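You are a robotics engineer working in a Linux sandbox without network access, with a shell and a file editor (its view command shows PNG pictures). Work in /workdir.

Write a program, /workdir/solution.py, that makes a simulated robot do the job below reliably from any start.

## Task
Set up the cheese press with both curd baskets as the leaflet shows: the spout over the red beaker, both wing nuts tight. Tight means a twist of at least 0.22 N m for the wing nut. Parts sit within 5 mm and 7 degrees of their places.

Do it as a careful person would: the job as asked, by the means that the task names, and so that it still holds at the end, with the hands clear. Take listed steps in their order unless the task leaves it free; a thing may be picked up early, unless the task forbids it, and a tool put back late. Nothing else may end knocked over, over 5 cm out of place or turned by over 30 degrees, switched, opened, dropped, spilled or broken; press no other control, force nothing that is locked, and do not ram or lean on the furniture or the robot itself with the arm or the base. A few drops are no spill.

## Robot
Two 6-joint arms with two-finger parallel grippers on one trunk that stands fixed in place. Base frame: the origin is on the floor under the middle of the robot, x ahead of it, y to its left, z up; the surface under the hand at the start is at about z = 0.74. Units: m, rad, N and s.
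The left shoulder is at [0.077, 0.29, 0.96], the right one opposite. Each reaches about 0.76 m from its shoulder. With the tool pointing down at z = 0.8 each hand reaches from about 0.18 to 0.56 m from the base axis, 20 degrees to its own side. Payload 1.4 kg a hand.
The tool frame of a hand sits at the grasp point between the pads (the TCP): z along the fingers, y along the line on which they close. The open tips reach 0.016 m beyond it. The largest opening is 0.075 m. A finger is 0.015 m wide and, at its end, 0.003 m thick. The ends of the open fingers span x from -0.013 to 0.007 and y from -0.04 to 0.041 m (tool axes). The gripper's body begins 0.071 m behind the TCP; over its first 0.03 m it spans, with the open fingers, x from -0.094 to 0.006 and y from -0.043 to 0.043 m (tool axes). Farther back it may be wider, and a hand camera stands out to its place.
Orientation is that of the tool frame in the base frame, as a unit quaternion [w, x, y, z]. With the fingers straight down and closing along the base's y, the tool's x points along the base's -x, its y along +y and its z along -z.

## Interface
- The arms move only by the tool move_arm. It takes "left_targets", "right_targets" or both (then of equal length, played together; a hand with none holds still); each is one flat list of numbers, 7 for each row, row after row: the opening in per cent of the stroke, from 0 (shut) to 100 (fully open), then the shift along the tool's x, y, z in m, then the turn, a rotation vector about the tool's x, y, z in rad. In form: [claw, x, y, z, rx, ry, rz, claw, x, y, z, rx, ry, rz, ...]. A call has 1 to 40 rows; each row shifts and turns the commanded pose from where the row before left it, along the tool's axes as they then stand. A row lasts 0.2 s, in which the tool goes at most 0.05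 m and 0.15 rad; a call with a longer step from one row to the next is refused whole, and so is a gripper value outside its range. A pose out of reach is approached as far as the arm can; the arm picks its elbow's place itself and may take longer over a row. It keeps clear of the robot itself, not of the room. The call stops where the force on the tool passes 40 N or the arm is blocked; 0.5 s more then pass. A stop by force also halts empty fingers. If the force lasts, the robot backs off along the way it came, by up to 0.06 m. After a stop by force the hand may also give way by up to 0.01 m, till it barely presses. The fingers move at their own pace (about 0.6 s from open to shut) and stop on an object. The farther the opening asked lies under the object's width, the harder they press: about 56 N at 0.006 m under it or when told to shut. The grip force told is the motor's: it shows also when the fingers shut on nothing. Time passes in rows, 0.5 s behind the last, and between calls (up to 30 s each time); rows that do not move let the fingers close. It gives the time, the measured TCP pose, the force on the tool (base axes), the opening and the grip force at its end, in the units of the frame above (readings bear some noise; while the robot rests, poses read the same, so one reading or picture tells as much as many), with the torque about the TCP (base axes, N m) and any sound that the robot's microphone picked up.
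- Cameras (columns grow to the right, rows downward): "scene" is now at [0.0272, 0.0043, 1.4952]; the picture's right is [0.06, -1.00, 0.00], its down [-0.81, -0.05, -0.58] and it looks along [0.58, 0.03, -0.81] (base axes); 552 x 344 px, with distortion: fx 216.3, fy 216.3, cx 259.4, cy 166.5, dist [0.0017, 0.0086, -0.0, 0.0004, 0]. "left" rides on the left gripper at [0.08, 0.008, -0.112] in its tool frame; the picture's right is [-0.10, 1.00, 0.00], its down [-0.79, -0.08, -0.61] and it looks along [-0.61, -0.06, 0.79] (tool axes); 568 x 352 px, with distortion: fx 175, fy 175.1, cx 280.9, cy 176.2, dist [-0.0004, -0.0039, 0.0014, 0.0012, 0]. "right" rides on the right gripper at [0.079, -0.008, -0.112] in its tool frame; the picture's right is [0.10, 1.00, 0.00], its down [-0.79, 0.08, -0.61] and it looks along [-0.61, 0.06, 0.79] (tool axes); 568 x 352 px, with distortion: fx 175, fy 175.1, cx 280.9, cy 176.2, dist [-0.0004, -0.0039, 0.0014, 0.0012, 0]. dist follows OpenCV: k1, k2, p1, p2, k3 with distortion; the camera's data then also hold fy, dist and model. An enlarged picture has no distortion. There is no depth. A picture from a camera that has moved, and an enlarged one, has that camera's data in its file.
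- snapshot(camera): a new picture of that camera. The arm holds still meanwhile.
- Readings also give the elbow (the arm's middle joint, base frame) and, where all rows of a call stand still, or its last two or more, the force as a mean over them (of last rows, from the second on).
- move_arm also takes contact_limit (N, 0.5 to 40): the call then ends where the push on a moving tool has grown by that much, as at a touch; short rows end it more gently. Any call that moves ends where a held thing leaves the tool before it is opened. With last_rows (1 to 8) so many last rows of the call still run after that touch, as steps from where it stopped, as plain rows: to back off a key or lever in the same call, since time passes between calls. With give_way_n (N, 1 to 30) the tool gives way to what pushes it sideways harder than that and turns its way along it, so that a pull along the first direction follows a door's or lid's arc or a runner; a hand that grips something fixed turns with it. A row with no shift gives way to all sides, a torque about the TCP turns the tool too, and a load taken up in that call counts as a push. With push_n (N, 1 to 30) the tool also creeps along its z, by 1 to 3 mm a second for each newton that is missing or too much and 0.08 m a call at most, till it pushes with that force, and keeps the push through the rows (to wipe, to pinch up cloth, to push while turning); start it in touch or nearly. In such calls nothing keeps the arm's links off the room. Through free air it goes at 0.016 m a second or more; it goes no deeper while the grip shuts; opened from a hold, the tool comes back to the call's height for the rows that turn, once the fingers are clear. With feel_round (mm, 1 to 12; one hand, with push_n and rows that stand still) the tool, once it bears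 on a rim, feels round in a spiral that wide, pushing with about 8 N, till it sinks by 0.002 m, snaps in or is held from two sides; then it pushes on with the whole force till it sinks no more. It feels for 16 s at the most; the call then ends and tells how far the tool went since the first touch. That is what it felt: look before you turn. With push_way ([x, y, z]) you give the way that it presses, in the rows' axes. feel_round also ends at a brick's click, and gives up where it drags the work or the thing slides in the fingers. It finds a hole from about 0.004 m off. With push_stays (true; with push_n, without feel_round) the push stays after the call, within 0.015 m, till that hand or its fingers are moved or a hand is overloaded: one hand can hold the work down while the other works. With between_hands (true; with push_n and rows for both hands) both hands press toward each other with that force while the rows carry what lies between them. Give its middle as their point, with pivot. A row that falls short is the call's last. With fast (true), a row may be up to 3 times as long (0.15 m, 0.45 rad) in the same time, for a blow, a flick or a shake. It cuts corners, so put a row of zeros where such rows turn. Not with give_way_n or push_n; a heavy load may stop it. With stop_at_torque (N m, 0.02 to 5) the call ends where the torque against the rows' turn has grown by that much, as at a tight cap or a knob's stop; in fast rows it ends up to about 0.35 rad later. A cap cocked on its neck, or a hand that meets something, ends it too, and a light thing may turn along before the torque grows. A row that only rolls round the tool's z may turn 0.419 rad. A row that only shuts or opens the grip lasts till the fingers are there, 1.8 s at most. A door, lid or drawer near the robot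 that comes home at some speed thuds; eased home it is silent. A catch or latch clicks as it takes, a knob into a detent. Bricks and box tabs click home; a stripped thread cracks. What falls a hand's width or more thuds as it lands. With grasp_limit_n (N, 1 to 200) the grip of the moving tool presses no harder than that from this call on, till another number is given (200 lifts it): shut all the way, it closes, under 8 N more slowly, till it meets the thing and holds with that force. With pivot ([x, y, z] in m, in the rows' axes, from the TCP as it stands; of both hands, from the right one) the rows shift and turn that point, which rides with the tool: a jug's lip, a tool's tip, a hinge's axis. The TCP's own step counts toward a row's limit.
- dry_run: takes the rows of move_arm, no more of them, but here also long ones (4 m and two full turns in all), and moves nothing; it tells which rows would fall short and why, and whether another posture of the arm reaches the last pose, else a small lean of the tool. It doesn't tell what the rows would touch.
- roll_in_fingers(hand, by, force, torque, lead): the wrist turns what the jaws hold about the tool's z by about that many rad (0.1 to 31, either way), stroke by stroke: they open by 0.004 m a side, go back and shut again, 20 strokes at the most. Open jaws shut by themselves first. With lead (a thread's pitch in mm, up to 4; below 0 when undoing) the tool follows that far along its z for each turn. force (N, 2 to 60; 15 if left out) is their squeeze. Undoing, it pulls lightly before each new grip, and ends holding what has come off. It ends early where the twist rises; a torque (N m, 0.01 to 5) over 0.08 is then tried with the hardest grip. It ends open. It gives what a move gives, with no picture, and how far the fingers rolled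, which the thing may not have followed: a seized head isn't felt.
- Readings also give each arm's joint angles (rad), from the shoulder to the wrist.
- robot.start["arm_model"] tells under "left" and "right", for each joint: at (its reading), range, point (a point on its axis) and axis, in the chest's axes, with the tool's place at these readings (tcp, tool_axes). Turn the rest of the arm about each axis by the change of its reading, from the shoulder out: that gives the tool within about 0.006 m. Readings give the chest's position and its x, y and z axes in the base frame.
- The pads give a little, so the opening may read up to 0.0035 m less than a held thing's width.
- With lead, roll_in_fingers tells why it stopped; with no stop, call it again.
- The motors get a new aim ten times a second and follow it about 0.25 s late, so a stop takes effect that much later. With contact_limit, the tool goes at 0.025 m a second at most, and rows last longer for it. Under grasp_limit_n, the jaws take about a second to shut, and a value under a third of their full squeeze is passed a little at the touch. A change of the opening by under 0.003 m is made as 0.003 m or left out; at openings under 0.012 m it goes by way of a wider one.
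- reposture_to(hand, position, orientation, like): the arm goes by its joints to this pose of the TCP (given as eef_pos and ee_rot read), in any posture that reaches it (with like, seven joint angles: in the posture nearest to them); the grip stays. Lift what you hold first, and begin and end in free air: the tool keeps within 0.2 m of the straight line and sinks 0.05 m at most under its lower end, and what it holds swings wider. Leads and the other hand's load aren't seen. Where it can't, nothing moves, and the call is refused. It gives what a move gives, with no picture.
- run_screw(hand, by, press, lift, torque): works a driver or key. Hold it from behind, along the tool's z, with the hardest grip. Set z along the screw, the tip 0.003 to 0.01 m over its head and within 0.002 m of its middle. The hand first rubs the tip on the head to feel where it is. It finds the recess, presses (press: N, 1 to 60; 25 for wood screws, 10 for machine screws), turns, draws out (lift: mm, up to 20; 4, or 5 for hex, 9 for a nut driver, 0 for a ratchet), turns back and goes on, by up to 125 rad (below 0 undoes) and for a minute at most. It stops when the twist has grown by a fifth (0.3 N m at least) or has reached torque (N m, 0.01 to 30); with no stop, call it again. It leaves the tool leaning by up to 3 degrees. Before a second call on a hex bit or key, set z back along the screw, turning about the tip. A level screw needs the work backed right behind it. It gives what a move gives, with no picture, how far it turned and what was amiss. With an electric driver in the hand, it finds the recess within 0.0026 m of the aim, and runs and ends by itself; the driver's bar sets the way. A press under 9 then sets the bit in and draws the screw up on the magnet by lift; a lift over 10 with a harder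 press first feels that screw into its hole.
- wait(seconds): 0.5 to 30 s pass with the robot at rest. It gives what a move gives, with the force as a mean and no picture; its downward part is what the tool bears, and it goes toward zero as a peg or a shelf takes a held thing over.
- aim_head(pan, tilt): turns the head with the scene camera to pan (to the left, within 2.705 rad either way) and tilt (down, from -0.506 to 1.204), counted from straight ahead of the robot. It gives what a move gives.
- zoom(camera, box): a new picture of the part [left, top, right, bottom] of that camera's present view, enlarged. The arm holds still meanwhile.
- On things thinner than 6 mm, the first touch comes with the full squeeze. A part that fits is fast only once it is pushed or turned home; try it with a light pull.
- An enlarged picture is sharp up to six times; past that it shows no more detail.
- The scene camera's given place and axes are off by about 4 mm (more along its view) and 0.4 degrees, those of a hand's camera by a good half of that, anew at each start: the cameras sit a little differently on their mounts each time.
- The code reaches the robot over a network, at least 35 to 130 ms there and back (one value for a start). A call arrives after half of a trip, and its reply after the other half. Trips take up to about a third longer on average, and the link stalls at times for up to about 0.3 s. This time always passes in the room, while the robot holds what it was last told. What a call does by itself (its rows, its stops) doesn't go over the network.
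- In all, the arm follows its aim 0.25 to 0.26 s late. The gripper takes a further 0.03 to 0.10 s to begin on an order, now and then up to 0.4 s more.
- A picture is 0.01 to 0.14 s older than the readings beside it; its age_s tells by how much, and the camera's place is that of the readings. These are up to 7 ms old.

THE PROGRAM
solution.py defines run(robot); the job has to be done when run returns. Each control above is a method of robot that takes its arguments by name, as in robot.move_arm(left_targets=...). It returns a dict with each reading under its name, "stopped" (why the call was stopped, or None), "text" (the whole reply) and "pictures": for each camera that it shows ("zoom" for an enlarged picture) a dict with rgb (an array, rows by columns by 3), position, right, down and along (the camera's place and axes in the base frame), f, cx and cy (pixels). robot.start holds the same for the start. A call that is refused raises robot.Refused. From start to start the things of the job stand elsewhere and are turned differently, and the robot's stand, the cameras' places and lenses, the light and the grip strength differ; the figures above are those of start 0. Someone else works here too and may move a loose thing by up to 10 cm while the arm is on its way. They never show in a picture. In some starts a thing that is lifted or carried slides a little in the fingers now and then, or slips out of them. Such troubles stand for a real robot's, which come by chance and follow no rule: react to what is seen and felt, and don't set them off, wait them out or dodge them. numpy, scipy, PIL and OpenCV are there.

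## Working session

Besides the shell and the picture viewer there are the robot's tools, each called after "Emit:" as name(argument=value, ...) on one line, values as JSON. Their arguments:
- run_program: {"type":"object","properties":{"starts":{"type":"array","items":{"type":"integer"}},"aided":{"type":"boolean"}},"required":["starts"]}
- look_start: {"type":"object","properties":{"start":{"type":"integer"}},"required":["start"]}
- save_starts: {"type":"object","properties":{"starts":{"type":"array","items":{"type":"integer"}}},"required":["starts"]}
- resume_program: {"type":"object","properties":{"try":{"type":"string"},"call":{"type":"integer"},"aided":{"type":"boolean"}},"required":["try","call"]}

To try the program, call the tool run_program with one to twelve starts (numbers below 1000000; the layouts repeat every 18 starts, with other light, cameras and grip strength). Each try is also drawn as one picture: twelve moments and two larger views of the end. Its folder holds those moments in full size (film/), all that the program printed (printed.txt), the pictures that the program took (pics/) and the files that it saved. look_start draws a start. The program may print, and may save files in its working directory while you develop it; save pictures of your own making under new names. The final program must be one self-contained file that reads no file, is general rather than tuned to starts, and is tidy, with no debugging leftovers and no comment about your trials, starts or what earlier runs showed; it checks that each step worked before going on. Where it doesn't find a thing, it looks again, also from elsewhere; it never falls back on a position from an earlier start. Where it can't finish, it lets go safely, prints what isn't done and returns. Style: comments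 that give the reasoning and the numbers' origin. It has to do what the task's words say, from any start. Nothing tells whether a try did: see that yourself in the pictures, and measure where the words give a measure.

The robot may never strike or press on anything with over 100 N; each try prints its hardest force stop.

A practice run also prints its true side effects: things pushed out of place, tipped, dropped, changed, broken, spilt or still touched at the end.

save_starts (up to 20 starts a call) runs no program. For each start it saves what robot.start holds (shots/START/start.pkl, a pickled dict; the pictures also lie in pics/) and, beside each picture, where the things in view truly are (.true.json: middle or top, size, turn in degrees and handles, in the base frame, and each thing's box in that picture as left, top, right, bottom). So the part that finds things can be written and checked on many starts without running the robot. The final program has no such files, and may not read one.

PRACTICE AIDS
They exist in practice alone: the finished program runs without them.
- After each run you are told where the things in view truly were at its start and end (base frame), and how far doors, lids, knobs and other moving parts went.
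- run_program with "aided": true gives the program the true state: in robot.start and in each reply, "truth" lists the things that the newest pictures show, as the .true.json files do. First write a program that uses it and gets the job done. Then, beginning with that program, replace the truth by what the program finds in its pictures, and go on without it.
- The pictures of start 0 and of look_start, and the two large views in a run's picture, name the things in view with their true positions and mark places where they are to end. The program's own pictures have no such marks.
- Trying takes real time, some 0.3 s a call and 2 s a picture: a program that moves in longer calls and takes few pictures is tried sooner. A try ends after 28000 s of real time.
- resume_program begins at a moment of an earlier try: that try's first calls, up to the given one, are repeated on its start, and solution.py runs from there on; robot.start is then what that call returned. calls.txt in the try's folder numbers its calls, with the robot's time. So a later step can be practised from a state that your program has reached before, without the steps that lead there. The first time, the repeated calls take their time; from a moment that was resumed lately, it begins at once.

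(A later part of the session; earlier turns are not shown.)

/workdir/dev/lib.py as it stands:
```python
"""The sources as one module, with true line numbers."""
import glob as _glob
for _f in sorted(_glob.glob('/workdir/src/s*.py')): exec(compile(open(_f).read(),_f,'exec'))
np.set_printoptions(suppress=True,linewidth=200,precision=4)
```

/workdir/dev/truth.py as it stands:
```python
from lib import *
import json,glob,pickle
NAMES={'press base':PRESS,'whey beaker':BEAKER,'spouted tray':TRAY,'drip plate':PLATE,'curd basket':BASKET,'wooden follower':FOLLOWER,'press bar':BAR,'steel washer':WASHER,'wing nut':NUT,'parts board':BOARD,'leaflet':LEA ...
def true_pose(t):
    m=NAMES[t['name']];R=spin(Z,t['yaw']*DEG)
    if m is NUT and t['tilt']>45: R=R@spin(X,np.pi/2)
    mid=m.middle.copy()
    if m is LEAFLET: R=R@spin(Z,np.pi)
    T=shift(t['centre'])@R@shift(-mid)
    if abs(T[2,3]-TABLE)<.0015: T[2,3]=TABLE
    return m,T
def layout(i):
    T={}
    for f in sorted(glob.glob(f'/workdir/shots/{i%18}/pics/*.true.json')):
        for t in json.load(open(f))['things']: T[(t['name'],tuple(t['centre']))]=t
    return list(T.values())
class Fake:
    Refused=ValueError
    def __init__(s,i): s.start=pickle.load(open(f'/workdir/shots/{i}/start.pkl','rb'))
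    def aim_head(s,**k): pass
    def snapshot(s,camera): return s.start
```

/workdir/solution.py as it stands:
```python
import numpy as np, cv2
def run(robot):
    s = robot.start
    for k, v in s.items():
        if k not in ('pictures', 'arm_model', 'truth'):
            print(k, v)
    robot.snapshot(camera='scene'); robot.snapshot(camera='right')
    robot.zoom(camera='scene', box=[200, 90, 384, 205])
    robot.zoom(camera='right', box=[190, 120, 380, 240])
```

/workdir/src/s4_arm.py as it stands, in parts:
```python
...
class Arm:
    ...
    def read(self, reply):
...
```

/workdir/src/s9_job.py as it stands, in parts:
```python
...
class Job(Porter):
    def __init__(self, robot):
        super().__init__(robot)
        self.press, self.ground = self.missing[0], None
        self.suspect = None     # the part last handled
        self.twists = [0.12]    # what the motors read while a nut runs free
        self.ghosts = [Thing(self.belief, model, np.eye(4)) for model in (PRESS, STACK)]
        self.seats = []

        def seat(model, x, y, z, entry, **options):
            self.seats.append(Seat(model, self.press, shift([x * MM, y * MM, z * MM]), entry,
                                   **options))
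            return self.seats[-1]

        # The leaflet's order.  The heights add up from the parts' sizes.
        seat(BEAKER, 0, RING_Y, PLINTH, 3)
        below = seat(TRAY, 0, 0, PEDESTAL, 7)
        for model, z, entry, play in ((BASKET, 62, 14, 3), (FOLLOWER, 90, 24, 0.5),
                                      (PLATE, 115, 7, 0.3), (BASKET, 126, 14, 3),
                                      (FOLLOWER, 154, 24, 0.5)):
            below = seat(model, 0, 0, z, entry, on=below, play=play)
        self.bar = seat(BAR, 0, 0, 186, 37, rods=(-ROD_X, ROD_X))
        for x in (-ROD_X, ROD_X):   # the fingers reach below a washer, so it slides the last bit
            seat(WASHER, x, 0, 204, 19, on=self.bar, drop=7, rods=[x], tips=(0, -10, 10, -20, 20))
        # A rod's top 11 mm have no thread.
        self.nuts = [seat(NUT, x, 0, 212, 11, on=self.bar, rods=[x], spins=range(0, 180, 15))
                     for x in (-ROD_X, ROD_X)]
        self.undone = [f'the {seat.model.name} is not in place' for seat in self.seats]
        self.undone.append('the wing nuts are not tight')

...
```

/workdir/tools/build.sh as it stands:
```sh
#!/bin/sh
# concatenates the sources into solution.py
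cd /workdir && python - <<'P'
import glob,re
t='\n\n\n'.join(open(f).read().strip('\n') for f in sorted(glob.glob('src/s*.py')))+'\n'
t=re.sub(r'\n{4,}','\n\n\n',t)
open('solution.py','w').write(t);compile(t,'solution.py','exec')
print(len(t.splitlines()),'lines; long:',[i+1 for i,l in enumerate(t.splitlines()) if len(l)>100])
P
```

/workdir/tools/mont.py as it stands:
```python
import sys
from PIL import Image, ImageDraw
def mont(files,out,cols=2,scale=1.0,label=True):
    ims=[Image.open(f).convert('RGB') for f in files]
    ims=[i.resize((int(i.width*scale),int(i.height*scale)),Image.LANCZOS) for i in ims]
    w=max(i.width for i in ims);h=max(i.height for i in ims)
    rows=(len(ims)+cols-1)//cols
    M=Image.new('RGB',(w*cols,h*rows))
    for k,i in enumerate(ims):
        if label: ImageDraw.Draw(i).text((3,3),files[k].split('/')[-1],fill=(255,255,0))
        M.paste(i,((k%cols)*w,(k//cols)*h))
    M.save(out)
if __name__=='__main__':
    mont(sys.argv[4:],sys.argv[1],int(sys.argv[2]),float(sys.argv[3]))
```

Emit:
resume_program(try="049_start113", call=1479)

```text
start 113: the program ran to its end; ended at 1647 s after 4 calls; force stops 0; side effects: curd nut is still touched; picture: runs/050_start113/film.png
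truly, at the start (base frame, m): press base middle [0.444, 0.059, 0.851], turned 89.0 degrees; whey beaker middle [0.593, 0.113, 0.756], turned -152.0 degrees; spouted tray middle [0.404, -0.16, 0.749], turned -86.0 degrees; drip plate middle [0.638, -0.062, 0.752], turned -112.0 degrees; curd basket middle [0.41, 0.289, 0.766], turned -93.0 degrees; wooden follower middle [0.43, 0.435, 0.756], turned 109.0 degrees; curd basket middle [0.566, 0.293, 0.766], turned -111.0 degrees; wooden follower middle [0.673, 0.436, 0.756], turned 65.0 degrees; press bar middle [0.485, -0.335, 0.749], turned 3.0 degrees; steel washer middle [0.484, -0.269, 0.757], turned -90.0 degrees; steel washer middle [0.531, -0.269, 0.757], turned -90.0 degrees; wing nut middle [0.574, -0.205, 0.748], turned -151.0 degrees; wing nut middle [0.624, -0.271, 0.748], turned -153.0 degrees; parts board middle [0.459, -0.269, 0.748], turned -90.0 degrees
truly, at the end (base frame, m): press base middle [0.443, 0.057, 0.851], turned 88.0 degrees; whey beaker middle [0.503, 0.054, 0.779], turned -124.0 degrees; spouted tray middle [0.43, 0.058, 0.807], turned 89.0 degrees; drip plate middle [0.419, 0.059, 0.867], turned -92.0 degrees; curd basket middle [0.42, 0.058, 0.828], turned -151.0 degrees; wooden follower middle [0.42, 0.06, 0.845], turned 57.0 degrees; curd basket middle [0.421, 0.058, 0.891], turned -167.0 degrees; wooden follower middle [0.421, 0.057, 0.909], turned 14.0 degrees; press bar middle [0.419, 0.058, 0.934], turned 88.0 degrees; steel washer middle [0.416, -0.03, 0.944], turned -126.0 degrees; steel washer middle [0.421, 0.146, 0.944], turned 22.0 degrees; wing nut middle [0.422, 0.146, 0.957], turned -92.0 degrees; wing nut middle [0.417, -0.03, 0.956], turned 115.0 degrees;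 parts board middle [0.457, -0.269, 0.748], turned -90.0 degrees
stopped None
text clock: 1646.5
left_eef_pos: [0.0794, 0.6048, 1.0677]
left_ee_rot: [0.144, -0.667, 0.719, 0.132]
left_force: [0.8, 0.3, -0.8]
left_mean force: [0.1, -0.16, -0.24]
left_moment: [0.0, -0.01, -0.01]
left_width: 0.058
left_grasp_force: 0.0
left_joint angles: [-1.508, -0.016, 0.0, 1.492, 1.272, 1.564, -0.01]
left_elbow: [0.061, 0.3159, 1.224]
right_eef_pos: [0.4107, -0.035, 0.9762]
right_ee_rot: [0.226, -0.227, 0.945, 0.072]
right_force: [-11.5, -1.6, 4.8]
right_mean force: [-8.98, 1.15, 7.03]
right_moment: [-0.2, -0.25, -0.11]
right_width: 0.0578
right_grasp_force: 0.1
right_joint angles: [0.648, 0.37, 0.0, 1.426, 0.867, 1.618, 0.166]
right_elbow: [0.152, -0.2299, 1.2059]
right joints allow a turn about the tool's z of: [1.92, -2.269]
chest position: [-0.0003, 0.0002, 0.9599]
chest axes: [[1.0, 0.0, 0.0003], [0.0, 1.0, -0.0001], [-0.0003, 0.0001, 1.0]]
head pan, tilt: [0.098, 0.901]
clock 1646.5
left_eef_pos [0.0794, 0.6048, 1.0677]
left_ee_rot [0.144, -0.667, 0.719, 0.132]
left_force [0.8, 0.3, -0.8]
left_mean force [0.1, -0.16, -0.24]
left_moment [0.0, -0.01, -0.01]
left_width 0.058
left_grasp_force 0.0
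left_joint angles [-1.508, -0.016, 0.0, 1.492, 1.272, 1.564, -0.01]
left_elbow [0.061, 0.3159, 1.224]
right_eef_pos [0.4107, -0.035, 0.9762]
right_ee_rot [0.226, -0.227, 0.945, 0.072]
right_force [-11.5, -1.6, 4.8]
right_mean force [-8.98, 1.15, 7.03]
right_moment [-0.2, -0.25, -0.11]
right_width 0.0578
right_grasp_force 0.1
right_joint angles [0.648, 0.37, 0.0, 1.426, 0.867, 1.618, 0.166]
right_elbow [0.152, -0.2299, 1.2059]
right joints allow a turn about the tool's z of [1.92, -2.269]
chest position [-0.0003, 0.0002, 0.9599]
chest axes [[1.0, 0.0, 0.0003], [0.0, 1.0, -0.0001], [-0.0003, 0.0001, 1.0]]
head pan, tilt [0.098, 0.901]
```

```bash
cd /workdir; rm -f view/*; ls runs/050_start113/pics runs/050_start113/film; python tools/mont.py view/b.png 2 1.0 $(ls runs/050_start113/pics/*zoom.png | tail -2) $(ls runs/050_start113/pics/*right.png | tail -1) $(ls runs/050_start113/film/*.png | tail -1)
```

```text
runs/050_start113/film:
00_0s.png
01_49s.png
02_101s.png
03_166s.png
04_265s.png
05_419s.png
06_579s.png
07_752s.png
08_929s.png
09_1147s.png
10_1414s.png
11_1647s.png

runs/050_start113/pics:
1546_scene.json
1546_scene.png
1547_right.json
1547_right.png
1548_zoom.json
1548_zoom.png
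1549_zoom.json
1549_zoom.png
```

View /workdir/view/b.png

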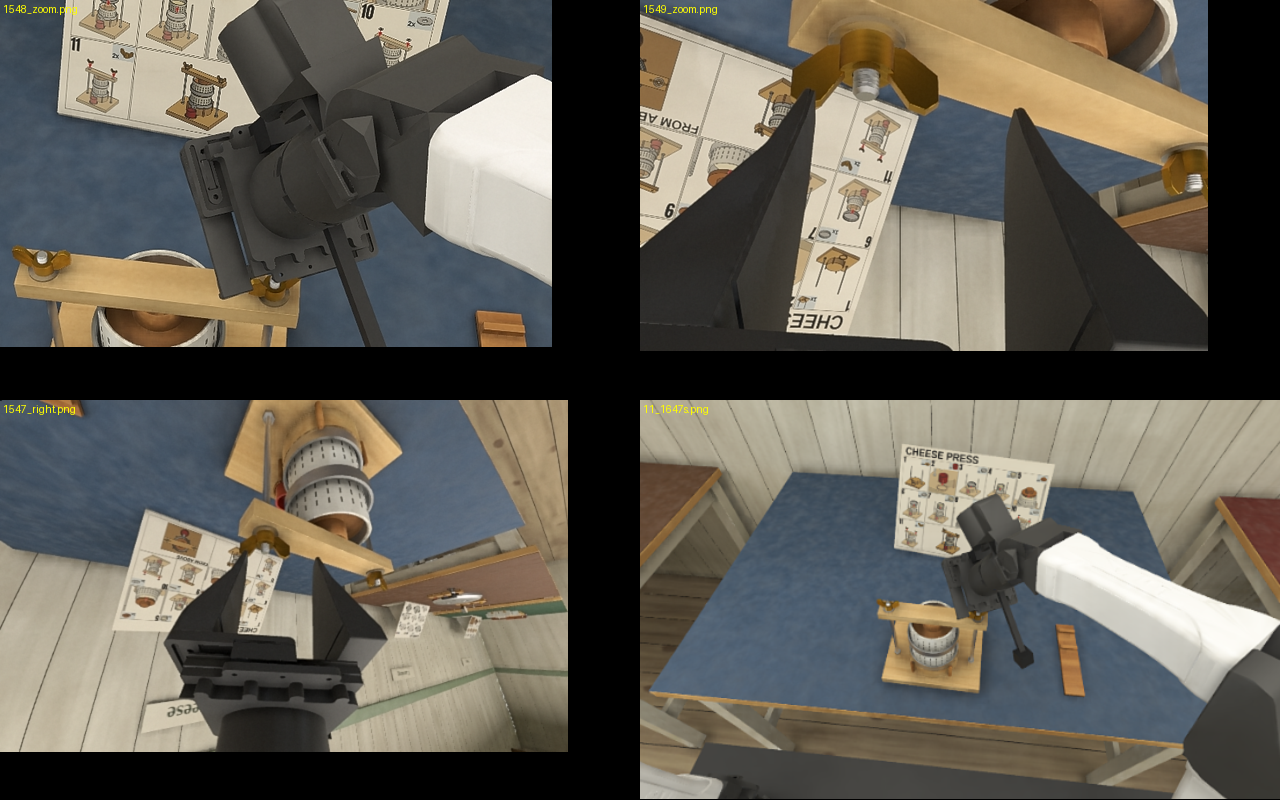

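```bash
cd /workdir; python - <<'EOF'
p='src/s9_job.py'
s=open(p).read()
old="""        seat(BEAKER, 0, RING_Y, PLINTH, 3)
"""
new="""        seat(BEAKER, 0, RING_Y, PLINTH, 24)     # it sinks 5 mm beside the pedestal
"""
assert s.count(old)==1
open(p,'w').write(s.replace(old,new))
EOF
tools/build.sh; cat tools/both.sh; sed -n 1,40p dev/plan_test.py
```

```text
2531 lines; long: []
#!/bin/bash
# both.sh script "args A" "args B"
cd /workdir; export OMP_NUM_THREADS=1 OPENBLAS_NUM_THREADS=1
timeout 570 python $1 $2 > /tmp/a.txt 2>&1 &
timeout 570 python $1 $3 > /tmp/b.txt 2>&1
wait; cat /tmp/a.txt /tmp/b.txt
from truth import *
import time,sys
def world(i):
    w=Job(Fake(i))
    for t in layout(i):
        m,T=true_pose(t);th=[x for x in w.missing if x.model is m][0];th.local=T;w.missing.remove(th);w.things.append(th)
    w.lost,w.missing=w.missing,[]
    w.ground=np.array([t.pose()[:3,3] for t in w.things[1:] if t.model is not LEAFLET])
    for a in w.arms: a.joints=parked(a);a.command=link_poses(a.foot,a.joints)[-1]
    return w
if __name__=='__main__':
  for i in map(int,sys.argv[1:]) if sys.argv[1:] else range(18):
    t0=time.time();w=world(i);out=[];legs=[]
    def move(th,c,to):
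        if to is None:
            a=c.arm;a.way=c;c.roll=np.eye(4);a.held=th;th.put(a,a.pose()@inverse(c.tool),np.zeros((6,6)));got=[]
            w.set_down=lambda arm,seat:got.append(seat);w.put_away(a);to=got[0];T=to.arrival(w,a);a.held=a.way=None
            legs.append(f'{a.side[0]}R{ROUGH[th.model].index(c.pinch)}/{c.cost:.1f}>{to.pose()[:2,3].round(2)}');th.put(None,to.pose(),np.zeros((6,6)));return
        lean=lambda T:f'{np.degrees(np.arcsin(-T[2,0])):.0f}';m=th.model
        a=c.arm;a.way=c;c.roll=np.eye(4);a.held=th;th.put(a,a.pose()@inverse(c.tool),np.zeros((6,6)));c.turn=to.arrival(w,a);a.held=a.way=None
        legs.append(f"{c.arm.side[0]}{PINCHES[m].index(c.pinch)}/{c.cost:.1f}/>{lean(to.pose()@c.turn@c.tool)}");w.c=c.cost
        th.put(to.base,to.pose()@(c.turn if m is not WASHER else np.eye(4)),np.zeros((6,6)))
    w.move=move
    for n in w.all(NUT): w.make_way(n)
    if legs: out.append('ASIDE:'+'+'.join(legs))
    w.nuts.sort(key=lambda seat: -seat.pose()[0, 3])
    for seat in w.seats[:-2]+w.nuts:
        legs=[]
        if seat is w.bar:
            arm,pull=w.pull()
            if pull.any():
                class Stop(Exception): pass
                def travel(arm,T): out.append(f'PULL:{arm.side[0]} {(pull*1e3).round()} grip {((inverse(w.press.pose())@T@rise(.04))[:3,3]*1e3).round()} lean {np.degrees(np.arccos(-T[2,2])):.0f} q {arm.solve(T).round(1)}');raise Stop
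                w.travel=travel
                try: w.draw_near(w.press.pose()[:3,3]);out.append('NOPULL')
                except Stop: pass
                w.press.local=shift(pull)@w.press.local
                out.append('free %.0f'%(1e3*w.clearance(carry(w.press.pose(),PRESS.inside)[None],0,[t for t in w.things if t.parent is not w.press and t is not w.press])[0]))
        try: w.fill(seat)
        except Trouble: legs.append('FAIL')
```

```bash
cd /workdir; tools/both.sh dev/plan_test.py "0 1 2 3 4 5 6 7 8" "9 10 11 12 13 14 15 16 17" | cut -c1-110; grep -c FAIL /tmp/a.txt /tmp/b.txt; python -m pyflakes solution.py 2>&1 | head; cp solution.py keep/sol_051.py
```

```text
0 bea:r1/3.0/>50 win:r1/5.2/>-37+l0/0.7/>20 win:r1/5.5/>75 sw l110 sw l110 29s
1 was:r0/3.1/>45 win:r0/0.9/>-0+l0/1.5/>35 win:r1/3.8/>-37+r0/0.7/>20 sw l110 sw l110 26s
2 ASIDE:l3/12.7/>-20 win:l0/2.5/>-27+l0/1.0/>15 win:r1/3.5/>-37+r0/0.9/>25 sw l110 sw l110 29s
3 bar:r0/0.9/>-0+l1/2.0/>35 was:l0/3.4/>50 win:r1/3.7/>-32+l0/1.1/>35 win:r1/5.2/>-0+r0/2.5/>-27+l0/1.0/>30 sw
4 bar:r0/1.0/>-0+l0/1.9/>35 win:l1/3.5/>47+l0/1.1/>30 win:r1/5.5/>-5+l0/2.4/>-27+l0/0.9/>20 sw l110 sw l110 36
5 win:r1/3.4/>65 win:r1/4.2/>47+r0/1.4/>40 sw l110 sw r110 16s
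/workdir/dev/plan_test.py:19: RuntimeWarning: invalid value encountered in arcsin
  lean=lambda T:f'{np.degrees(np.arcsin(-T[2,0])):.0f}';m=th.model
6 bar:r0/0.9/>-0+r3/4.0/>50 was:r0/3.9/>60 win:r1/4.5/>nan win:r1/5.5/>85 sw l110 sw r110 27s
7 PULL:r [-31. -17.   0.] grip [ 91.  -3. 107.] lean 60 q [ 0.3  0.5  0.4 -1.9  0.5  0.3] free 41 bar:r0/0.4/>
8 bar:r0/0.6/>-0+l1/1.9/>40 win:l1/3.7/>52+l0/0.8/>25 win:l2/9.9/>-85 sw l110 sw l110 33s
9 win:r1/3.4/>60 win:r1/5.1/>85 sw l110 sw l110 26s
10 ASIDE:lR0/10.2>[0.24 0.57] win:r1/3.5/>52+r0/1.3/>40 sw r110 sw l110 17s
11 bar:r2/3.2/>50 was:l0/3.8/>55 win:r1/3.5/>-37+l0/1.4/>40 win:l1/6.8/>25+r1/3.4/>47+r0/1.1/>35 sw l110 sw l1
12 bar:r0/1.4/>-0+l0/1.0/>20 win:r1/3.2/>60 win:r1/3.3/>-37+r0/1.3/>40 sw l110 sw l110 25s
13 PULL:l [-33.  12.   0.] grip [-92.  -1. 107.] lean 60 q [-0.8  0.3  0.7 -1.8  0.8  0.6] free 50 bar:r3/4.1/
14 bar:r3/4.1/>45 win:r1/6.1/>-0+r1/3.3/>-37+l0/1.6/>-20 win:r1/6.3/>-20+r0/2.9/>-27+l0/0.8/>20 sw l110 sw l11
15 bar:r0/0.8/>-0+l1/2.7/>45 win:r1/3.5/>-37+l0/1.4/>25 win:r1/5.1/>80 sw l110 sw l110 26s
16 PULL:l [-32.  15.   0.] grip [-92.   0. 107.] lean 60 q [-1.   0.3  0.7 -1.7  0.8  0.7] free 50 was:r0/3.4/
17 win:r1/3.6/>47+l0/0.8/>10 win:r3/7.7/>-25+l1/3.2/>-55 sw l110 sw l110 36s
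/tmp/a.txt:0
/tmp/b.txt:0
python3.13: No module named pyflakes
```

Emit:
run_program(starts=[120,121,122,123,124,125,126,127,128,129,130,131], aided=false)

```text
start 120: the program ran to its end; ended at 2011 s after 1898 calls; force stops 0; side effects: none; picture: runs/051_start120/film.png
truly, at the start (base frame, m): press base middle [0.469, 0.103, 0.851], turned -9.0 degrees; whey beaker middle [0.266, 0.124, 0.756], turned 55.0 degrees; spouted tray middle [0.323, -0.116, 0.749], turned -92.0 degrees; drip plate middle [0.541, -0.119, 0.752], turned -90.0 degrees; curd basket middle [0.355, 0.326, 0.766], turned 96.0 degrees; wooden follower middle [0.291, 0.499, 0.756], turned -62.0 degrees; curd basket middle [0.483, 0.357, 0.766], turned -107.0 degrees; wooden follower middle [0.46, 0.566, 0.756], turned 50.0 degrees; press bar middle [0.425, -0.275, 0.749], turned -1.0 degrees; steel washer middle [0.42, -0.218, 0.757], turned -90.0 degrees; steel washer middle [0.467, -0.218, 0.757], turned -90.0 degrees; wing nut middle [0.481, -0.404, 0.748], turned -131.0 degrees; wing nut middle [0.288, -0.351, 0.748], turned 44.0 degrees; parts board middle [0.395, -0.218, 0.748], turned -90.0 degrees
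truly, at the end (base frame, m): press base middle [0.469, 0.105, 0.851], turned -9.0 degrees; whey beaker middle [0.46, 0.047, 0.779], turned 25.0 degrees; spouted tray middle [0.471, 0.118, 0.807], turned -13.0 degrees; drip plate middle [0.474, 0.128, 0.866], turned -90.0 degrees; curd basket middle [0.474, 0.127, 0.827], turned 113.0 degrees; wooden follower middle [0.475, 0.128, 0.845], turned -111.0 degrees; curd basket middle [0.475, 0.127, 0.891], turned -132.0 degrees; wooden follower middle [0.476, 0.127, 0.909], turned 1.0 degrees; press bar middle [0.474, 0.128, 0.934], turned -10.0 degrees; steel washer middle [0.56, 0.114, 0.944], turned -41.0 degrees; steel washer middle [0.386, 0.143, 0.943], turned -110.0 degrees; wing nut middle [0.56, 0.114, 0.956], turned -114.0 degrees; wing nut middle [0.387, 0.143, 0.956], turned 51.0 degrees
Trouble: the wing nut does not stay in its place.
Trouble: the right arm was stopped in row 1 (right hand): the held thing left the tool; the commanded pose is now the measured one.
The press is set up.

start 121: the program ran to its end; ended at 2311 s after 2126 calls; force stops 0; side effects: none; picture: runs/051_start121/film.png
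truly, at the start (base frame, m): press base middle [0.535, 0.074, 0.851], turned 0.0 degrees; whey beaker middle [0.336, -0.101, 0.756], turned 20.0 degrees; spouted tray middle [0.455, -0.156, 0.749], turned 102.0 degrees; drip plate middle [0.682, -0.137, 0.752], turned 129.0 degrees; curd basket middle [0.412, 0.261, 0.766], turned 156.0 degrees; wooden follower middle [0.42, 0.398, 0.756], turned 160.0 degrees; curd basket middle [0.683, 0.29, 0.766], turned -97.0 degrees; wooden follower middle [0.664, 0.454, 0.756], turned 7.0 degrees; press bar middle [0.447, -0.475, 0.749], turned 176.0 degrees; steel washer middle [0.502, -0.269, 0.757], turned -91.0 degrees; steel washer middle [0.549, -0.27, 0.757], turned -91.0 degrees; wing nut middle [0.68, -0.313, 0.748], turned 103.0 degrees; wing nut middle [0.332, -0.276, 0.748], turned -112.0 degrees; parts board middle [0.477, -0.269, 0.748], turned -91.0 degrees
truly, at the end (base frame, m): press base middle [0.499, 0.077, 0.851], turned -6.0 degrees; whey beaker middle [0.493, 0.018, 0.779], turned 42.0 degrees; spouted tray middle [0.502, 0.09, 0.807], turned -7.0 degrees; drip plate middle [0.503, 0.099, 0.866], turned 152.0 degrees; curd basket middle [0.503, 0.099, 0.827], turned 144.0 degrees; wooden follower middle [0.504, 0.099, 0.845], turned 163.0 degrees; curd basket middle [0.504, 0.097, 0.891], turned -135.0 degrees; wooden follower middle [0.503, 0.096, 0.909], turned -31.0 degrees; press bar middle [0.503, 0.1, 0.934], turned 174.0 degrees; steel washer middle [0.589, 0.09, 0.944], turned 33.0 degrees; steel washer middle [0.414, 0.11, 0.943], turned -118.0 degrees; wing nut middle [0.414, 0.11, 0.956], turned -29.0 degrees; wing nut middle [0.589, 0.091, 0.956], turned 55.0 degrees
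Trouble: the beaker is not where it was.
Trouble: the fingers missed the wing nut.
The press is set up.

start 122: the program ran to its end; ended at 1764 s after 1677 calls; force stops 0; side effects: none; picture: runs/051_start122/film.png
truly, at the start (base frame, m): press base middle [0.379, 0.195, 0.851], turned -90.0 degrees; whey beaker middle [0.233, 0.275, 0.756], turned -50.0 degrees; spouted tray middle [0.263, -0.004, 0.749], turned -92.0 degrees; drip plate middle [0.502, -0.013, 0.752], turned -98.0 degrees; curd basket middle [0.251, 0.436, 0.766], turned 164.0 degrees; wooden follower middle [0.257, 0.568, 0.756], turned -156.0 degrees; curd basket middle [0.482, 0.416, 0.766], turned 30.0 degrees; wooden follower middle [0.391, 0.59, 0.756], turned 10.0 degrees; press bar middle [0.477, -0.271, 0.749], turned 121.0 degrees; steel washer middle [0.309, -0.118, 0.757], turned -94.0 degrees; steel washer middle [0.356, -0.121, 0.757], turned -94.0 degrees; wing nut middle [0.201, -0.188, 0.748], turned -79.0 degrees; wing nut middle [0.231, 0.131, 0.748], turned -7.0 degrees; parts board middle [0.284, -0.116, 0.748], turned -94.0 degrees
truly, at the end (base frame, m): press base middle [0.38, 0.196, 0.851], turned -90.0 degrees; whey beaker middle [0.321, 0.196, 0.779], turned -10.0 degrees; spouted tray middle [0.394, 0.196, 0.807], turned -89.0 degrees; drip plate middle [0.403, 0.196, 0.866], turned -82.0 degrees; curd basket middle [0.405, 0.197, 0.827], turned -171.0 degrees; wooden follower middle [0.405, 0.197, 0.845], turned 164.0 degrees; curd basket middle [0.405, 0.196, 0.891], turned -47.0 degrees; wooden follower middle [0.404, 0.196, 0.909], turned -40.0 degrees; press bar middle [0.404, 0.197, 0.934], turned 90.0 degrees;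 steel washer middle [0.404, 0.284, 0.944], turned -26.0 degrees; steel washer middle [0.405, 0.108, 0.943], turned -153.0 degrees; wing nut middle [0.404, 0.108, 0.956], turned 38.0 degrees; wing nut middle [0.404, 0.284, 0.956], turned 29.0 degrees
The press is set up.

start 123: the program ran to its end; ended at 1799 s after 1530 calls; force stops 0; side effects: none; picture: runs/051_start123/film.png
truly, at the start (base frame, m): press base middle [0.465, 0.16, 0.851], turned -88.0 degrees; whey beaker middle [0.286, 0.47, 0.756], turned -174.0 degrees; spouted tray middle [0.347, -0.063, 0.749], turned -100.0 degrees; drip plate middle [0.625, -0.057, 0.752], turned -98.0 degrees; curd basket middle [0.387, 0.359, 0.766], turned -100.0 degrees; wooden follower middle [0.29, 0.579, 0.756], turned 70.0 degrees; curd basket middle [0.511, 0.386, 0.766], turned -177.0 degrees; wooden follower middle [0.5, 0.589, 0.756], turned -18.0 degrees; press bar middle [0.537, -0.318, 0.749], turned -104.0 degrees; steel washer middle [0.364, -0.176, 0.757], turned -81.0 degrees; steel washer middle [0.411, -0.169, 0.757], turned -81.0 degrees; wing nut middle [0.47, -0.046, 0.748], turned 108.0 degrees; wing nut middle [0.279, 0.069, 0.748], turned -25.0 degrees; parts board middle [0.34, -0.18, 0.748], turned -81.0 degrees
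truly, at the end (base frame, m): press base middle [0.466, 0.161, 0.851], turned -88.0 degrees; whey beaker middle [0.405, 0.159, 0.779], turned 97.0 degrees; spouted tray middle [0.479, 0.161, 0.807], turned -88.0 degrees; drip plate middle [0.492, 0.162, 0.866], turned -86.0 degrees; curd basket middle [0.49, 0.162, 0.827], turned -144.0 degrees; wooden follower middle [0.491, 0.162, 0.845], turned 21.0 degrees; curd basket middle [0.489, 0.162, 0.891], turned 80.0 degrees; wooden follower middle [0.488, 0.161, 0.909], turned -77.0 degrees; press bar middle [0.489, 0.162, 0.934], turned -89.0 degrees; steel washer middle [0.486, 0.249, 0.943], turned -14.0 degrees; steel washer middle [0.491, 0.074, 0.944], turned -70.0 degrees; wing nut middle [0.487, 0.249, 0.956], turned -129.0 degrees; wing nut middle [0.492, 0.073, 0.956], turned 47.0 degrees
The press is set up.

start 124: the program ran to its end; ended at 1704 s after 1596 calls; force stops 0; side effects: none; picture: runs/051_start124/film.png
truly, at the start (base frame, m): press base middle [0.495, 0.032, 0.851], turned 4.0 degrees; whey beaker middle [0.286, 0.049, 0.756], turned -23.0 degrees; spouted tray middle [0.303, -0.157, 0.749], turned -84.0 degrees; drip plate middle [0.459, -0.155, 0.752], turned -177.0 degrees; curd basket middle [0.304, 0.227, 0.766], turned -7.0 degrees; wooden follower middle [0.359, 0.384, 0.756], turned -135.0 degrees; curd basket middle [0.426, 0.245, 0.766], turned -92.0 degrees; wooden follower middle [0.565, 0.255, 0.756], turned 6.0 degrees; press bar middle [0.382, -0.427, 0.749], turned 23.0 degrees; steel washer middle [0.425, -0.289, 0.757], turned -71.0 degrees; steel washer middle [0.469, -0.273, 0.757], turned -71.0 degrees; wing nut middle [0.609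, -0.236, 0.748], turned 96.0 degrees; wing nut middle [0.259, -0.319, 0.748], turned 27.0 degrees; parts board middle [0.401, -0.297, 0.748], turned -71.0 degrees
truly, at the end (base frame, m): press base middle [0.461, 0.039, 0.851], turned -4.0 degrees; whey beaker middle [0.456, -0.022, 0.779], turned -17.0 degrees; spouted tray middle [0.463, 0.052, 0.806], turned -5.0 degrees; drip plate middle [0.462, 0.06, 0.867], turned -135.0 degrees; curd basket middle [0.462, 0.06, 0.891], turned 78.0 degrees; wooden follower middle [0.463, 0.061, 0.845], turned -110.0 degrees; curd basket middle [0.463, 0.06, 0.827], turned -74.0 degrees; wooden follower middle [0.461, 0.059, 0.909], turned -29.0 degrees; press bar middle [0.462, 0.062, 0.934], turned -4.0 degrees; steel washer middle [0.55, 0.056, 0.944], turned 14.0 degrees; steel washer middle [0.374, 0.069, 0.944], turned 34.0 degrees; wing nut middle [0.375, 0.069, 0.956], turned 52.0 degrees; wing nut middle [0.55, 0.056, 0.957], turned 177.0 degrees
The press is set up.

start 125: the program ran to its end; ended at 1895 s after 1705 calls; force stops 0; side effects: none; picture: runs/051_start125/film.png
truly, at the start (base frame, m): press base middle [0.372, 0.165, 0.851], turned -91.0 degrees; whey beaker middle [0.212, 0.256, 0.756], turned 18.0 degrees; spouted tray middle [0.281, -0.057, 0.749], turned -76.0 degrees; drip plate middle [0.492, -0.051, 0.752], turned -100.0 degrees; curd basket middle [0.264, 0.377, 0.766], turned -151.0 degrees; wooden follower middle [0.278, 0.543, 0.756], turned -35.0 degrees; curd basket middle [0.418, 0.379, 0.766], turned -79.0 degrees; wooden follower middle [0.467, 0.573, 0.756], turned 8.0 degrees; press bar middle [0.373, -0.363, 0.749], turned 133.0 degrees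; steel washer middle [0.37, -0.168, 0.757], turned -90.0 degrees; steel washer middle [0.417, -0.168, 0.757], turned -90.0 degrees; wing nut middle [0.192, -0.22, 0.748], turned 149.0 degrees; wing nut middle [0.33, -0.22, 0.748], turned 13.0 degrees; parts board middle [0.345, -0.168, 0.748], turned -90.0 degrees; leaflet middle [0.73, 0.116, 0.873], turned -83.0 degrees
truly, at the end (base frame, m): press base middle [0.372, 0.165, 0.851], turned -91.0 degrees; whey beaker middle [0.314, 0.167, 0.779], turned 152.0 degrees; spouted tray middle [0.387, 0.166, 0.806], turned -91.0 degrees; drip plate middle [0.396, 0.165, 0.867], turned -57.0 degrees; curd basket middle [0.398, 0.165, 0.891], turned 14.0 degrees; wooden follower middle [0.397, 0.165, 0.845], turned -66.0 degrees; curd basket middle [0.397, 0.164, 0.827], turned -161.0 degrees; wooden follower middle [0.397, 0.165, 0.909], turned 6.0 degrees; press bar middle [0.397, 0.166, 0.934], turned -91.0 degrees; steel washer middle [0.399, 0.254, 0.944], turned -26.0 degrees; steel washer middle [0.394, 0.077, 0.944], turned -112.0 degrees; wing nut middle [0.395, 0.077, 0.957], turned -121.0 degrees; wing nut middle [0.398, 0.253, 0.957], turned -100.0 degrees
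Trouble: the left arm was stopped in row 6 (left hand): the held thing left the tool; the commanded pose is now the measured one.
Trouble: the drip plate is not where it was.
The press is set up.

start 126: the program ran to its end; ended at 2099 s after 1817 calls; force stops 0; side effects: none; picture: runs/051_start126/film.png
truly, at the start (base frame, m): press base middle [0.414, 0.154, 0.851], turned 92.0 degrees; whey beaker middle [0.192, 0.127, 0.756], turned -53.0 degrees; spouted tray middle [0.246, -0.07, 0.749], turned -87.0 degrees; drip plate middle [0.447, -0.055, 0.752], turned -87.0 degrees; curd basket middle [0.268, 0.376, 0.766], turned 147.0 degrees; wooden follower middle [0.269, 0.523, 0.756], turned 83.0 degrees; curd basket middle [0.433, 0.396, 0.766], turned 158.0 degrees; wooden follower middle [0.464, 0.53, 0.756], turned 156.0 degrees; press bar middle [0.336, -0.304, 0.749], turned 12.0 degrees; steel washer middle [0.341, -0.194, 0.757], turned -102.0 degrees; steel washer middle [0.387, -0.204, 0.757], turned -102.0 degrees; wing nut middle [0.536, -0.1, 0.748], turned 101.0 degrees; wing nut middle [0.232, -0.171, 0.756], turned 33.0 degrees; parts board middle [0.317, -0.189, 0.748], turned -102.0 degrees; leaflet middle [0.727, 0.244, 0.873], turned -107.0 degrees
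truly, at the end (base frame, m): press base middle [0.413, 0.154, 0.851], turned 92.0 degrees; whey beaker middle [0.474, 0.157, 0.779], turned -91.0 degrees; spouted tray middle [0.398, 0.154, 0.806], turned 91.0 degrees; drip plate middle [0.388, 0.155, 0.867], turned -78.0 degrees; curd basket middle [0.388, 0.152, 0.891], turned -58.0 degrees; wooden follower middle [0.388, 0.154, 0.845], turned 75.0 degrees; curd basket middle [0.389, 0.153, 0.827], turned 63.0 degrees; wooden follower middle [0.388, 0.153, 0.909], turned 128.0 degrees; press bar middle [0.389, 0.154, 0.934], turned 91.0 degrees; steel washer middle [0.387, 0.241, 0.944], turned -22.0 degrees; steel washer middle [0.391, 0.065, 0.944], turned -141.0 degrees; wing nut middle [0.386, 0.241, 0.956], turned 98.0 degrees; wing nut middle [0.392, 0.065, 0.957], turned -119.0 degrees
Trouble: the left arm was stopped in row 12 (left hand): the held thing left the tool; the commanded pose is now the measured one.
Trouble: the tray does not go into its place.
The press is set up.

start 127: the program ran to its end; ended at 1773 s after 1679 calls; force stops 0; side effects: none; picture: runs/051_start127/film.png
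truly, at the start (base frame, m): press base middle [0.451, 0.06, 0.851], turned -175.0 degrees; whey beaker middle [0.286, 0.012, 0.756], turned -163.0 degrees; spouted tray middle [0.297, -0.145, 0.749], turned -156.0 degrees; drip plate middle [0.519, -0.15, 0.752], turned -104.0 degrees; curd basket middle [0.287, 0.241, 0.766], turned 110.0 degrees; wooden follower middle [0.28, 0.418, 0.756], turned -92.0 degrees; curd basket middle [0.488, 0.248, 0.766], turned 9.0 degrees; wooden follower middle [0.559, 0.427, 0.756], turned -32.0 degrees; press bar middle [0.548, -0.377, 0.749], turned -176.0 degrees; steel washer middle [0.36, -0.291, 0.757], turned -93.0 degrees; steel washer middle [0.407, -0.293, 0.757], turned -93.0 degrees; wing nut middle [0.492, -0.257, 0.748], turned -90.0 degrees; wing nut middle [0.312, -0.288, 0.759], turned -93.0 degrees; parts board middle [0.335, -0.29, 0.748], turned -93.0 degrees
truly, at the end (base frame, m): press base middle [0.45, 0.062, 0.851], turned -175.0 degrees; whey beaker middle [0.445, 0.121, 0.779], turned 23.0 degrees; spouted tray middle [0.451, 0.05, 0.807], turned -175.0 degrees; drip plate middle [0.455, 0.037, 0.866], turned -92.0 degrees; curd basket middle [0.453, 0.037, 0.827], turned -130.0 degrees; wooden follower middle [0.454, 0.037, 0.845], turned 111.0 degrees; curd basket middle [0.453, 0.036, 0.891], turned 23.0 degrees; wooden follower middle [0.453, 0.036, 0.909], turned -88.0 degrees; press bar middle [0.453, 0.038, 0.934], turned -176.0 degrees; steel washer middle [0.365, 0.031, 0.943], turned -116.0 degrees; steel washer middle [0.539, 0.045, 0.944], turned 4.0 degrees; wing nut middle [0.364, 0.031, 0.956], turned -129.0 degrees; wing nut middle [0.54, 0.045, 0.956], turned 65.0 degrees
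Trouble: the basket is not where it was.
The press is set up.

start 128: the program ran to its end; ended at 1824 s after 1662 calls; force stops 0; side effects: none; picture: runs/051_start128/film.png
truly, at the start (base frame, m): press base middle [0.368, 0.137, 0.851], turned 178.0 degrees; whey beaker middle [0.335, 0.47, 0.756], turned 92.0 degrees; spouted tray middle [0.24, -0.052, 0.749], turned -98.0 degrees; drip plate middle [0.421, -0.04, 0.752], turned -86.0 degrees; curd basket middle [0.361, 0.315, 0.766], turned 88.0 degrees; wooden follower middle [0.247, 0.615, 0.756], turned -179.0 degrees; curd basket middle [0.463, 0.475, 0.766], turned -121.0 degrees; wooden follower middle [0.514, 0.318, 0.756], turned -112.0 degrees; press bar middle [0.425, -0.355, 0.749], turned 6.0 degrees; steel washer middle [0.373, -0.194, 0.757], turned -92.0 degrees; steel washer middle [0.42, -0.195, 0.757], turned -92.0 degrees; wing nut middle [0.187, 0.05, 0.748], turned 147.0 degrees; wing nut middle [0.591, -0.121, 0.748], turned -75.0 degrees; parts board middle [0.348, -0.193, 0.748], turned -92.0 degrees; leaflet middle [0.706, 0.182, 0.873], turned -93.0 degrees
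truly, at the end (base frame, m): press base middle [0.367, 0.14, 0.851], turned 178.0 degrees; whey beaker middle [0.37, 0.199, 0.779], turned 50.0 degrees; spouted tray middle [0.366, 0.127, 0.807], turned 178.0 degrees; drip plate middle [0.368, 0.117, 0.866], turned -102.0 degrees; curd basket middle [0.367, 0.116, 0.827], turned 73.0 degrees; wooden follower middle [0.367, 0.117, 0.845], turned 69.0 degrees; curd basket middle [0.367, 0.116, 0.891], turned -53.0 degrees; wooden follower middle [0.368, 0.117, 0.909], turned -135.0 degrees; press bar middle [0.366, 0.116, 0.934], turned -2.0 degrees; steel washer middle [0.454, 0.111, 0.944], turned -46.0 degrees; steel washer middle [0.279, 0.119, 0.943], turned -103.0 degrees; wing nut middle [0.278, 0.119, 0.956], turned -90.0 degrees; wing nut middle [0.454, 0.112, 0.956], turned 118.0 degrees
Trouble: the left arm was stopped in row 16 (left hand): the held thing left the tool; the commanded pose is now the measured one.
The press is set up.

start 129: the program ran to its end; ended at 1821 s after 1563 calls; force stops 0; side effects: none; picture: runs/051_start129/film.png
truly, at the start (base frame, m): press base middle [0.505, 0.175, 0.851], turned 89.0 degrees; whey beaker middle [0.309, 0.168, 0.756], turned -13.0 degrees; spouted tray middle [0.344, -0.066, 0.749], turned -85.0 degrees; drip plate middle [0.575, -0.042, 0.752], turned -128.0 degrees; curd basket middle [0.325, 0.278, 0.766], turned 147.0 degrees; wooden follower middle [0.311, 0.425, 0.756], turned 173.0 degrees; curd basket middle [0.46, 0.368, 0.766], turned -91.0 degrees; wooden follower middle [0.511, 0.544, 0.756], turned -16.0 degrees; press bar middle [0.433, -0.304, 0.749], turned -157.0 degrees; steel washer middle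 [0.456, -0.187, 0.757], turned -99.0 degrees; steel washer middle [0.502, -0.194, 0.757], turned -99.0 degrees; wing nut middle [0.298, -0.193, 0.748], turned -86.0 degrees; wing nut middle [0.607, -0.166, 0.748], turned -25.0 degrees; parts board middle [0.431, -0.183, 0.748], turned -99.0 degrees
truly, at the end (base frame, m): press base middle [0.505, 0.175, 0.851], turned 90.0 degrees; whey beaker middle [0.564, 0.176, 0.779], turned 83.0 degrees; spouted tray middle [0.491, 0.174, 0.806], turned 81.0 degrees; drip plate middle [0.484, 0.174, 0.867], turned -119.0 degrees; curd basket middle [0.482, 0.175, 0.891], turned 80.0 degrees; wooden follower middle [0.483, 0.174, 0.845], turned 103.0 degrees; curd basket middle [0.482, 0.175, 0.827], turned -160.0 degrees; wooden follower middle [0.482, 0.175, 0.909], turned -57.0 degrees; press bar middle [0.482, 0.176, 0.934], turned 89.0 degrees; steel washer middle [0.482, 0.264, 0.944], turned -30.0 degrees; steel washer middle [0.481, 0.088, 0.944], turned -122.0 degrees; wing nut middle [0.481, 0.087, 0.956], turned 51.0 degrees; wing nut middle [0.482, 0.263, 0.957], turned 93.0 degrees
Trouble: the washer is not seen where it was let go.
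The press is set up.

start 130: the program ran to its end; ended at 1811 s after 1566 calls; force stops 0; side effects: none; picture: runs/051_start130/film.png
truly, at the start (base frame, m): press base middle [0.481, 0.146, 0.851], turned -85.0 degrees; whey beaker middle [0.255, 0.089, 0.756], turned 176.0 degrees; spouted tray middle [0.32, -0.055, 0.749], turned -90.0 degrees; drip plate middle [0.559, -0.059, 0.752], turned 14.0 degrees; curd basket middle [0.267, 0.265, 0.766], turned -120.0 degrees; wooden follower middle [0.314, 0.55, 0.756], turned 14.0 degrees; curd basket middle [0.569, 0.356, 0.766], turned 31.0 degrees; wooden follower middle [0.433, 0.453, 0.756], turned 78.0 degrees; press bar middle [0.312, -0.309, 0.749], turned 54.0 degrees; steel washer middle [0.42, -0.168, 0.757], turned -90.0 degrees; steel washer middle [0.467, -0.168, 0.757], turned -90.0 degrees; wing nut middle [0.213, -0.028, 0.748], turned 90.0 degrees; wing nut middle [0.259, -0.152, 0.748], turned -60.0 degrees; parts board middle [0.395, -0.168, 0.748], turned -90.0 degrees
truly, at the end (base frame, m): press base middle [0.481, 0.146, 0.851], turned -85.0 degrees; whey beaker middle [0.423, 0.14, 0.779], turned -89.0 degrees; spouted tray middle [0.494, 0.147, 0.807], turned -85.0 degrees; drip plate middle [0.506, 0.144, 0.866], turned 44.0 degrees; curd basket middle [0.505, 0.146, 0.827], turned 94.0 degrees; wooden follower middle [0.505, 0.145, 0.845], turned -11.0 degrees; curd basket middle [0.504, 0.146, 0.891], turned 28.0 degrees; wooden follower middle [0.503, 0.145, 0.909], turned 53.0 degrees; press bar middle [0.504, 0.147, 0.934], turned -85.0 degrees; steel washer middle [0.496, 0.236, 0.943], turned -37.0 degrees; steel washer middle [0.512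, 0.06, 0.944], turned -54.0 degrees; wing nut middle [0.513, 0.06, 0.956], turned 51.0 degrees; wing nut middle [0.497, 0.235, 0.956], turned 109.0 degrees
The press is set up.

start 131: the program ran to its end; ended at 2065 s after 1962 calls; force stops 1, the hardest at 40 N; side effects: none; picture: runs/051_start131/film.png
truly, at the start (base frame, m): press base middle [0.444, 0.059, 0.851], turned 89.0 degrees; whey beaker middle [0.593, 0.113, 0.756], turned -152.0 degrees; spouted tray middle [0.404, -0.16, 0.749], turned -87.0 degrees; drip plate middle [0.638, -0.062, 0.752], turned -112.0 degrees; curd basket middle [0.41, 0.289, 0.766], turned -93.0 degrees; wooden follower middle [0.431, 0.435, 0.756], turned 109.0 degrees; curd basket middle [0.566, 0.293, 0.766], turned -111.0 degrees; wooden follower middle [0.673, 0.436, 0.756], turned 65.0 degrees; press bar middle [0.485, -0.335, 0.749], turned 3.0 degrees; steel washer middle [0.484, -0.269, 0.757], turned -90.0 degrees; steel washer middle [0.531, -0.269, 0.757], turned -90.0 degrees; wing nut middle [0.574, -0.205, 0.748], turned -151.0 degrees; wing nut middle [0.624, -0.271, 0.748], turned -153.0 degrees; parts board middle [0.459, -0.269, 0.748], turned -90.0 degrees
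truly, at the end (base frame, m): press base middle [0.444, 0.059, 0.851], turned 89.0 degrees; spouted tray middle [0.431, 0.059, 0.807], turned 91.0 degrees; drip plate middle [0.42, 0.063, 0.866], turned -95.0 degrees; curd basket middle [0.42, 0.062, 0.827], turned -150.0 degrees; wooden follower middle [0.42, 0.063, 0.845], turned 6.0 degrees; curd basket middle [0.42, 0.06, 0.891], turned -170.0 degrees; wooden follower middle [0.421, 0.061, 0.909], turned 23.0 degrees; press bar middle [0.419, 0.059, 0.934], turned 88.0 degrees; steel washer middle [0.423, 0.147, 0.944], turned 26.0 degrees; steel washer middle [0.417, -0.029, 0.943], turned 11.0 degrees; wing nut middle [0.422, 0.147, 0.956], turned 133.0 degrees; wing nut middle [0.417, -0.029, 0.956], turned -52.0 degrees
Trouble: the follower is not where it was.
Trouble: neither arm can bring the bar to its place.
Trouble: the fingers missed the wing nut.
The press is set up.
```

```bash
cd /workdir
ls runs/051_start129 runs/051_start129/film; grep -n "def " dev/hooks.py; grep -i -E "true|truth|cmp|compare" runs/044_start93/log.txt | head -8 | cut -c1-200
```

```text
runs/051_start129:
calls.txt
film
film.png
pics
printed.txt
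solution.py

runs/051_start129/film:
00_0s.png
01_41s.png
02_99s.png
03_178s.png
04_286s.png
05_437s.png
06_629s.png
07_781s.png
08_963s.png
09_1253s.png
10_1540s.png
11_1821s.png
5:    def __init__(s,robot): s._r=robot;s.n=0;s.start=robot.start;s.Refused=robot.Refused;s.last=robot.start;s.clock=robot.start['clock'];s.truth=[]
6:    def __getattr__(s,k):
9:        def g(**kw):
19:    def __getstate__(s): return {'n':s.n}
20:    def __setstate__(s,d): s.__dict__.update(d)
22:def say(*a): print(f"[{G['robot'].n:4d} {G['robot'].clock:5.0f}s {time.time()-G['t0']:4.0f}]",*a,file=G['log'],flush=True)
23:def mm(v): return np.round(np.asarray(v)*1e3,1)
24:def md(g): return f'{mm(g[:3])} {np.degrees(g[3:]).round(1)}'
25:def overlay(pic,fits):
32:def fit(self,pic,thing,*jolt):
44:def suppose(s,cam,th,poses,*a,**k):
50:def find(self,thing,kind):
56:def off_truth(th):
61:def wrap(cls,name,fmt):
64:    def g(self,*a,**k):
72:def calib(job):
74:def compare(job,only=None):
81:def checkpoint(job,name):
84:    def _red(self): 
91:def _get(k): return getattr(lib,k)
92:def _pinch(m,i): return (PINCHES[m]+ROUGH.get(m,[]))[i]
93:def begin(robot):
95:def resume(robot,path):
99:def which(robot): return int(os.getcwd().split('start')[-1].split('_')[0])
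101:def truths(job,names=('wing nut',)):
105:def shot(job,name,arm,point,r=.04):
110:def state(arm,tag=''):
114:def before(cls,name,fmt):
117:    def g(self,*a,**k):
124:def lean(T): return f'{np.degrees(np.arcsin(-T[2,0])):.0f}'
134:def move(s,th,c,to):
140:def _stepper(name):
143:    def g(self,*a):
150:def full(robot,path=None):
164:def let_go(s,arm,seat,turn):
172:def recover(s):
178:def send(s,*a,**k):
182:def fast():
185:    def stroke(s,*a):
190:    def screw(s,seat,tight):
[  22    15s   32] find scene press [0.481 0.164 0.74 ] tilt 0 | est-true [  0.1 -10.9   2.5] true [0.505, 0.175, 0.851] tilt 0 yaw 89.0
[  30    15s   53] find scene basket [0.46  0.356 0.74 ] tilt 0 | est-true [  0.1 -11.8  -0. ] true [0.46, 0.368, 0.766] tilt 0 yaw -91.0
[  33    15s   58] find scene basket [0.325 0.267 0.74 ] tilt 0 | est-true [ -0.1 -11.2   0. ] true [0.325, 0.278, 0.766] tilt 0 yaw 147.0
[  37    15s   84] find scene tray [ 0.355 -0.077  0.74 ] tilt 0 | est-true [  0.4 -11.5   0.1] true [0.344, -0.066, 0.749] tilt 0 yaw -85.0
[  38    15s   86] find scene drip plate [ 0.576 -0.053  0.74 ] tilt 0 | est-true [  1.1 -11.2   0.6] true [0.575, -0.042, 0.752] tilt 0 yaw -128.0
[  42    15s   97] find scene bar [ 0.433 -0.316  0.74 ] tilt 0 | est-true [ -0.2 -11.9   0.1] true [0.433, -0.304, 0.749] tilt 0 yaw -157.0
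[  46    15s  102] find scene follower [0.31  0.413 0.74 ] tilt 0 | est-true [ -0.6 -11.8   0. ] true [0.311, 0.425, 0.756] tilt 0 yaw 173.0
[  50    15s  107] find scene follower [0.51  0.533 0.74 ] tilt 0 | est-true [ -1.2 -11.   -0. ] true [0.511, 0.544, 0.756] tilt 0 yaw -16.0
```

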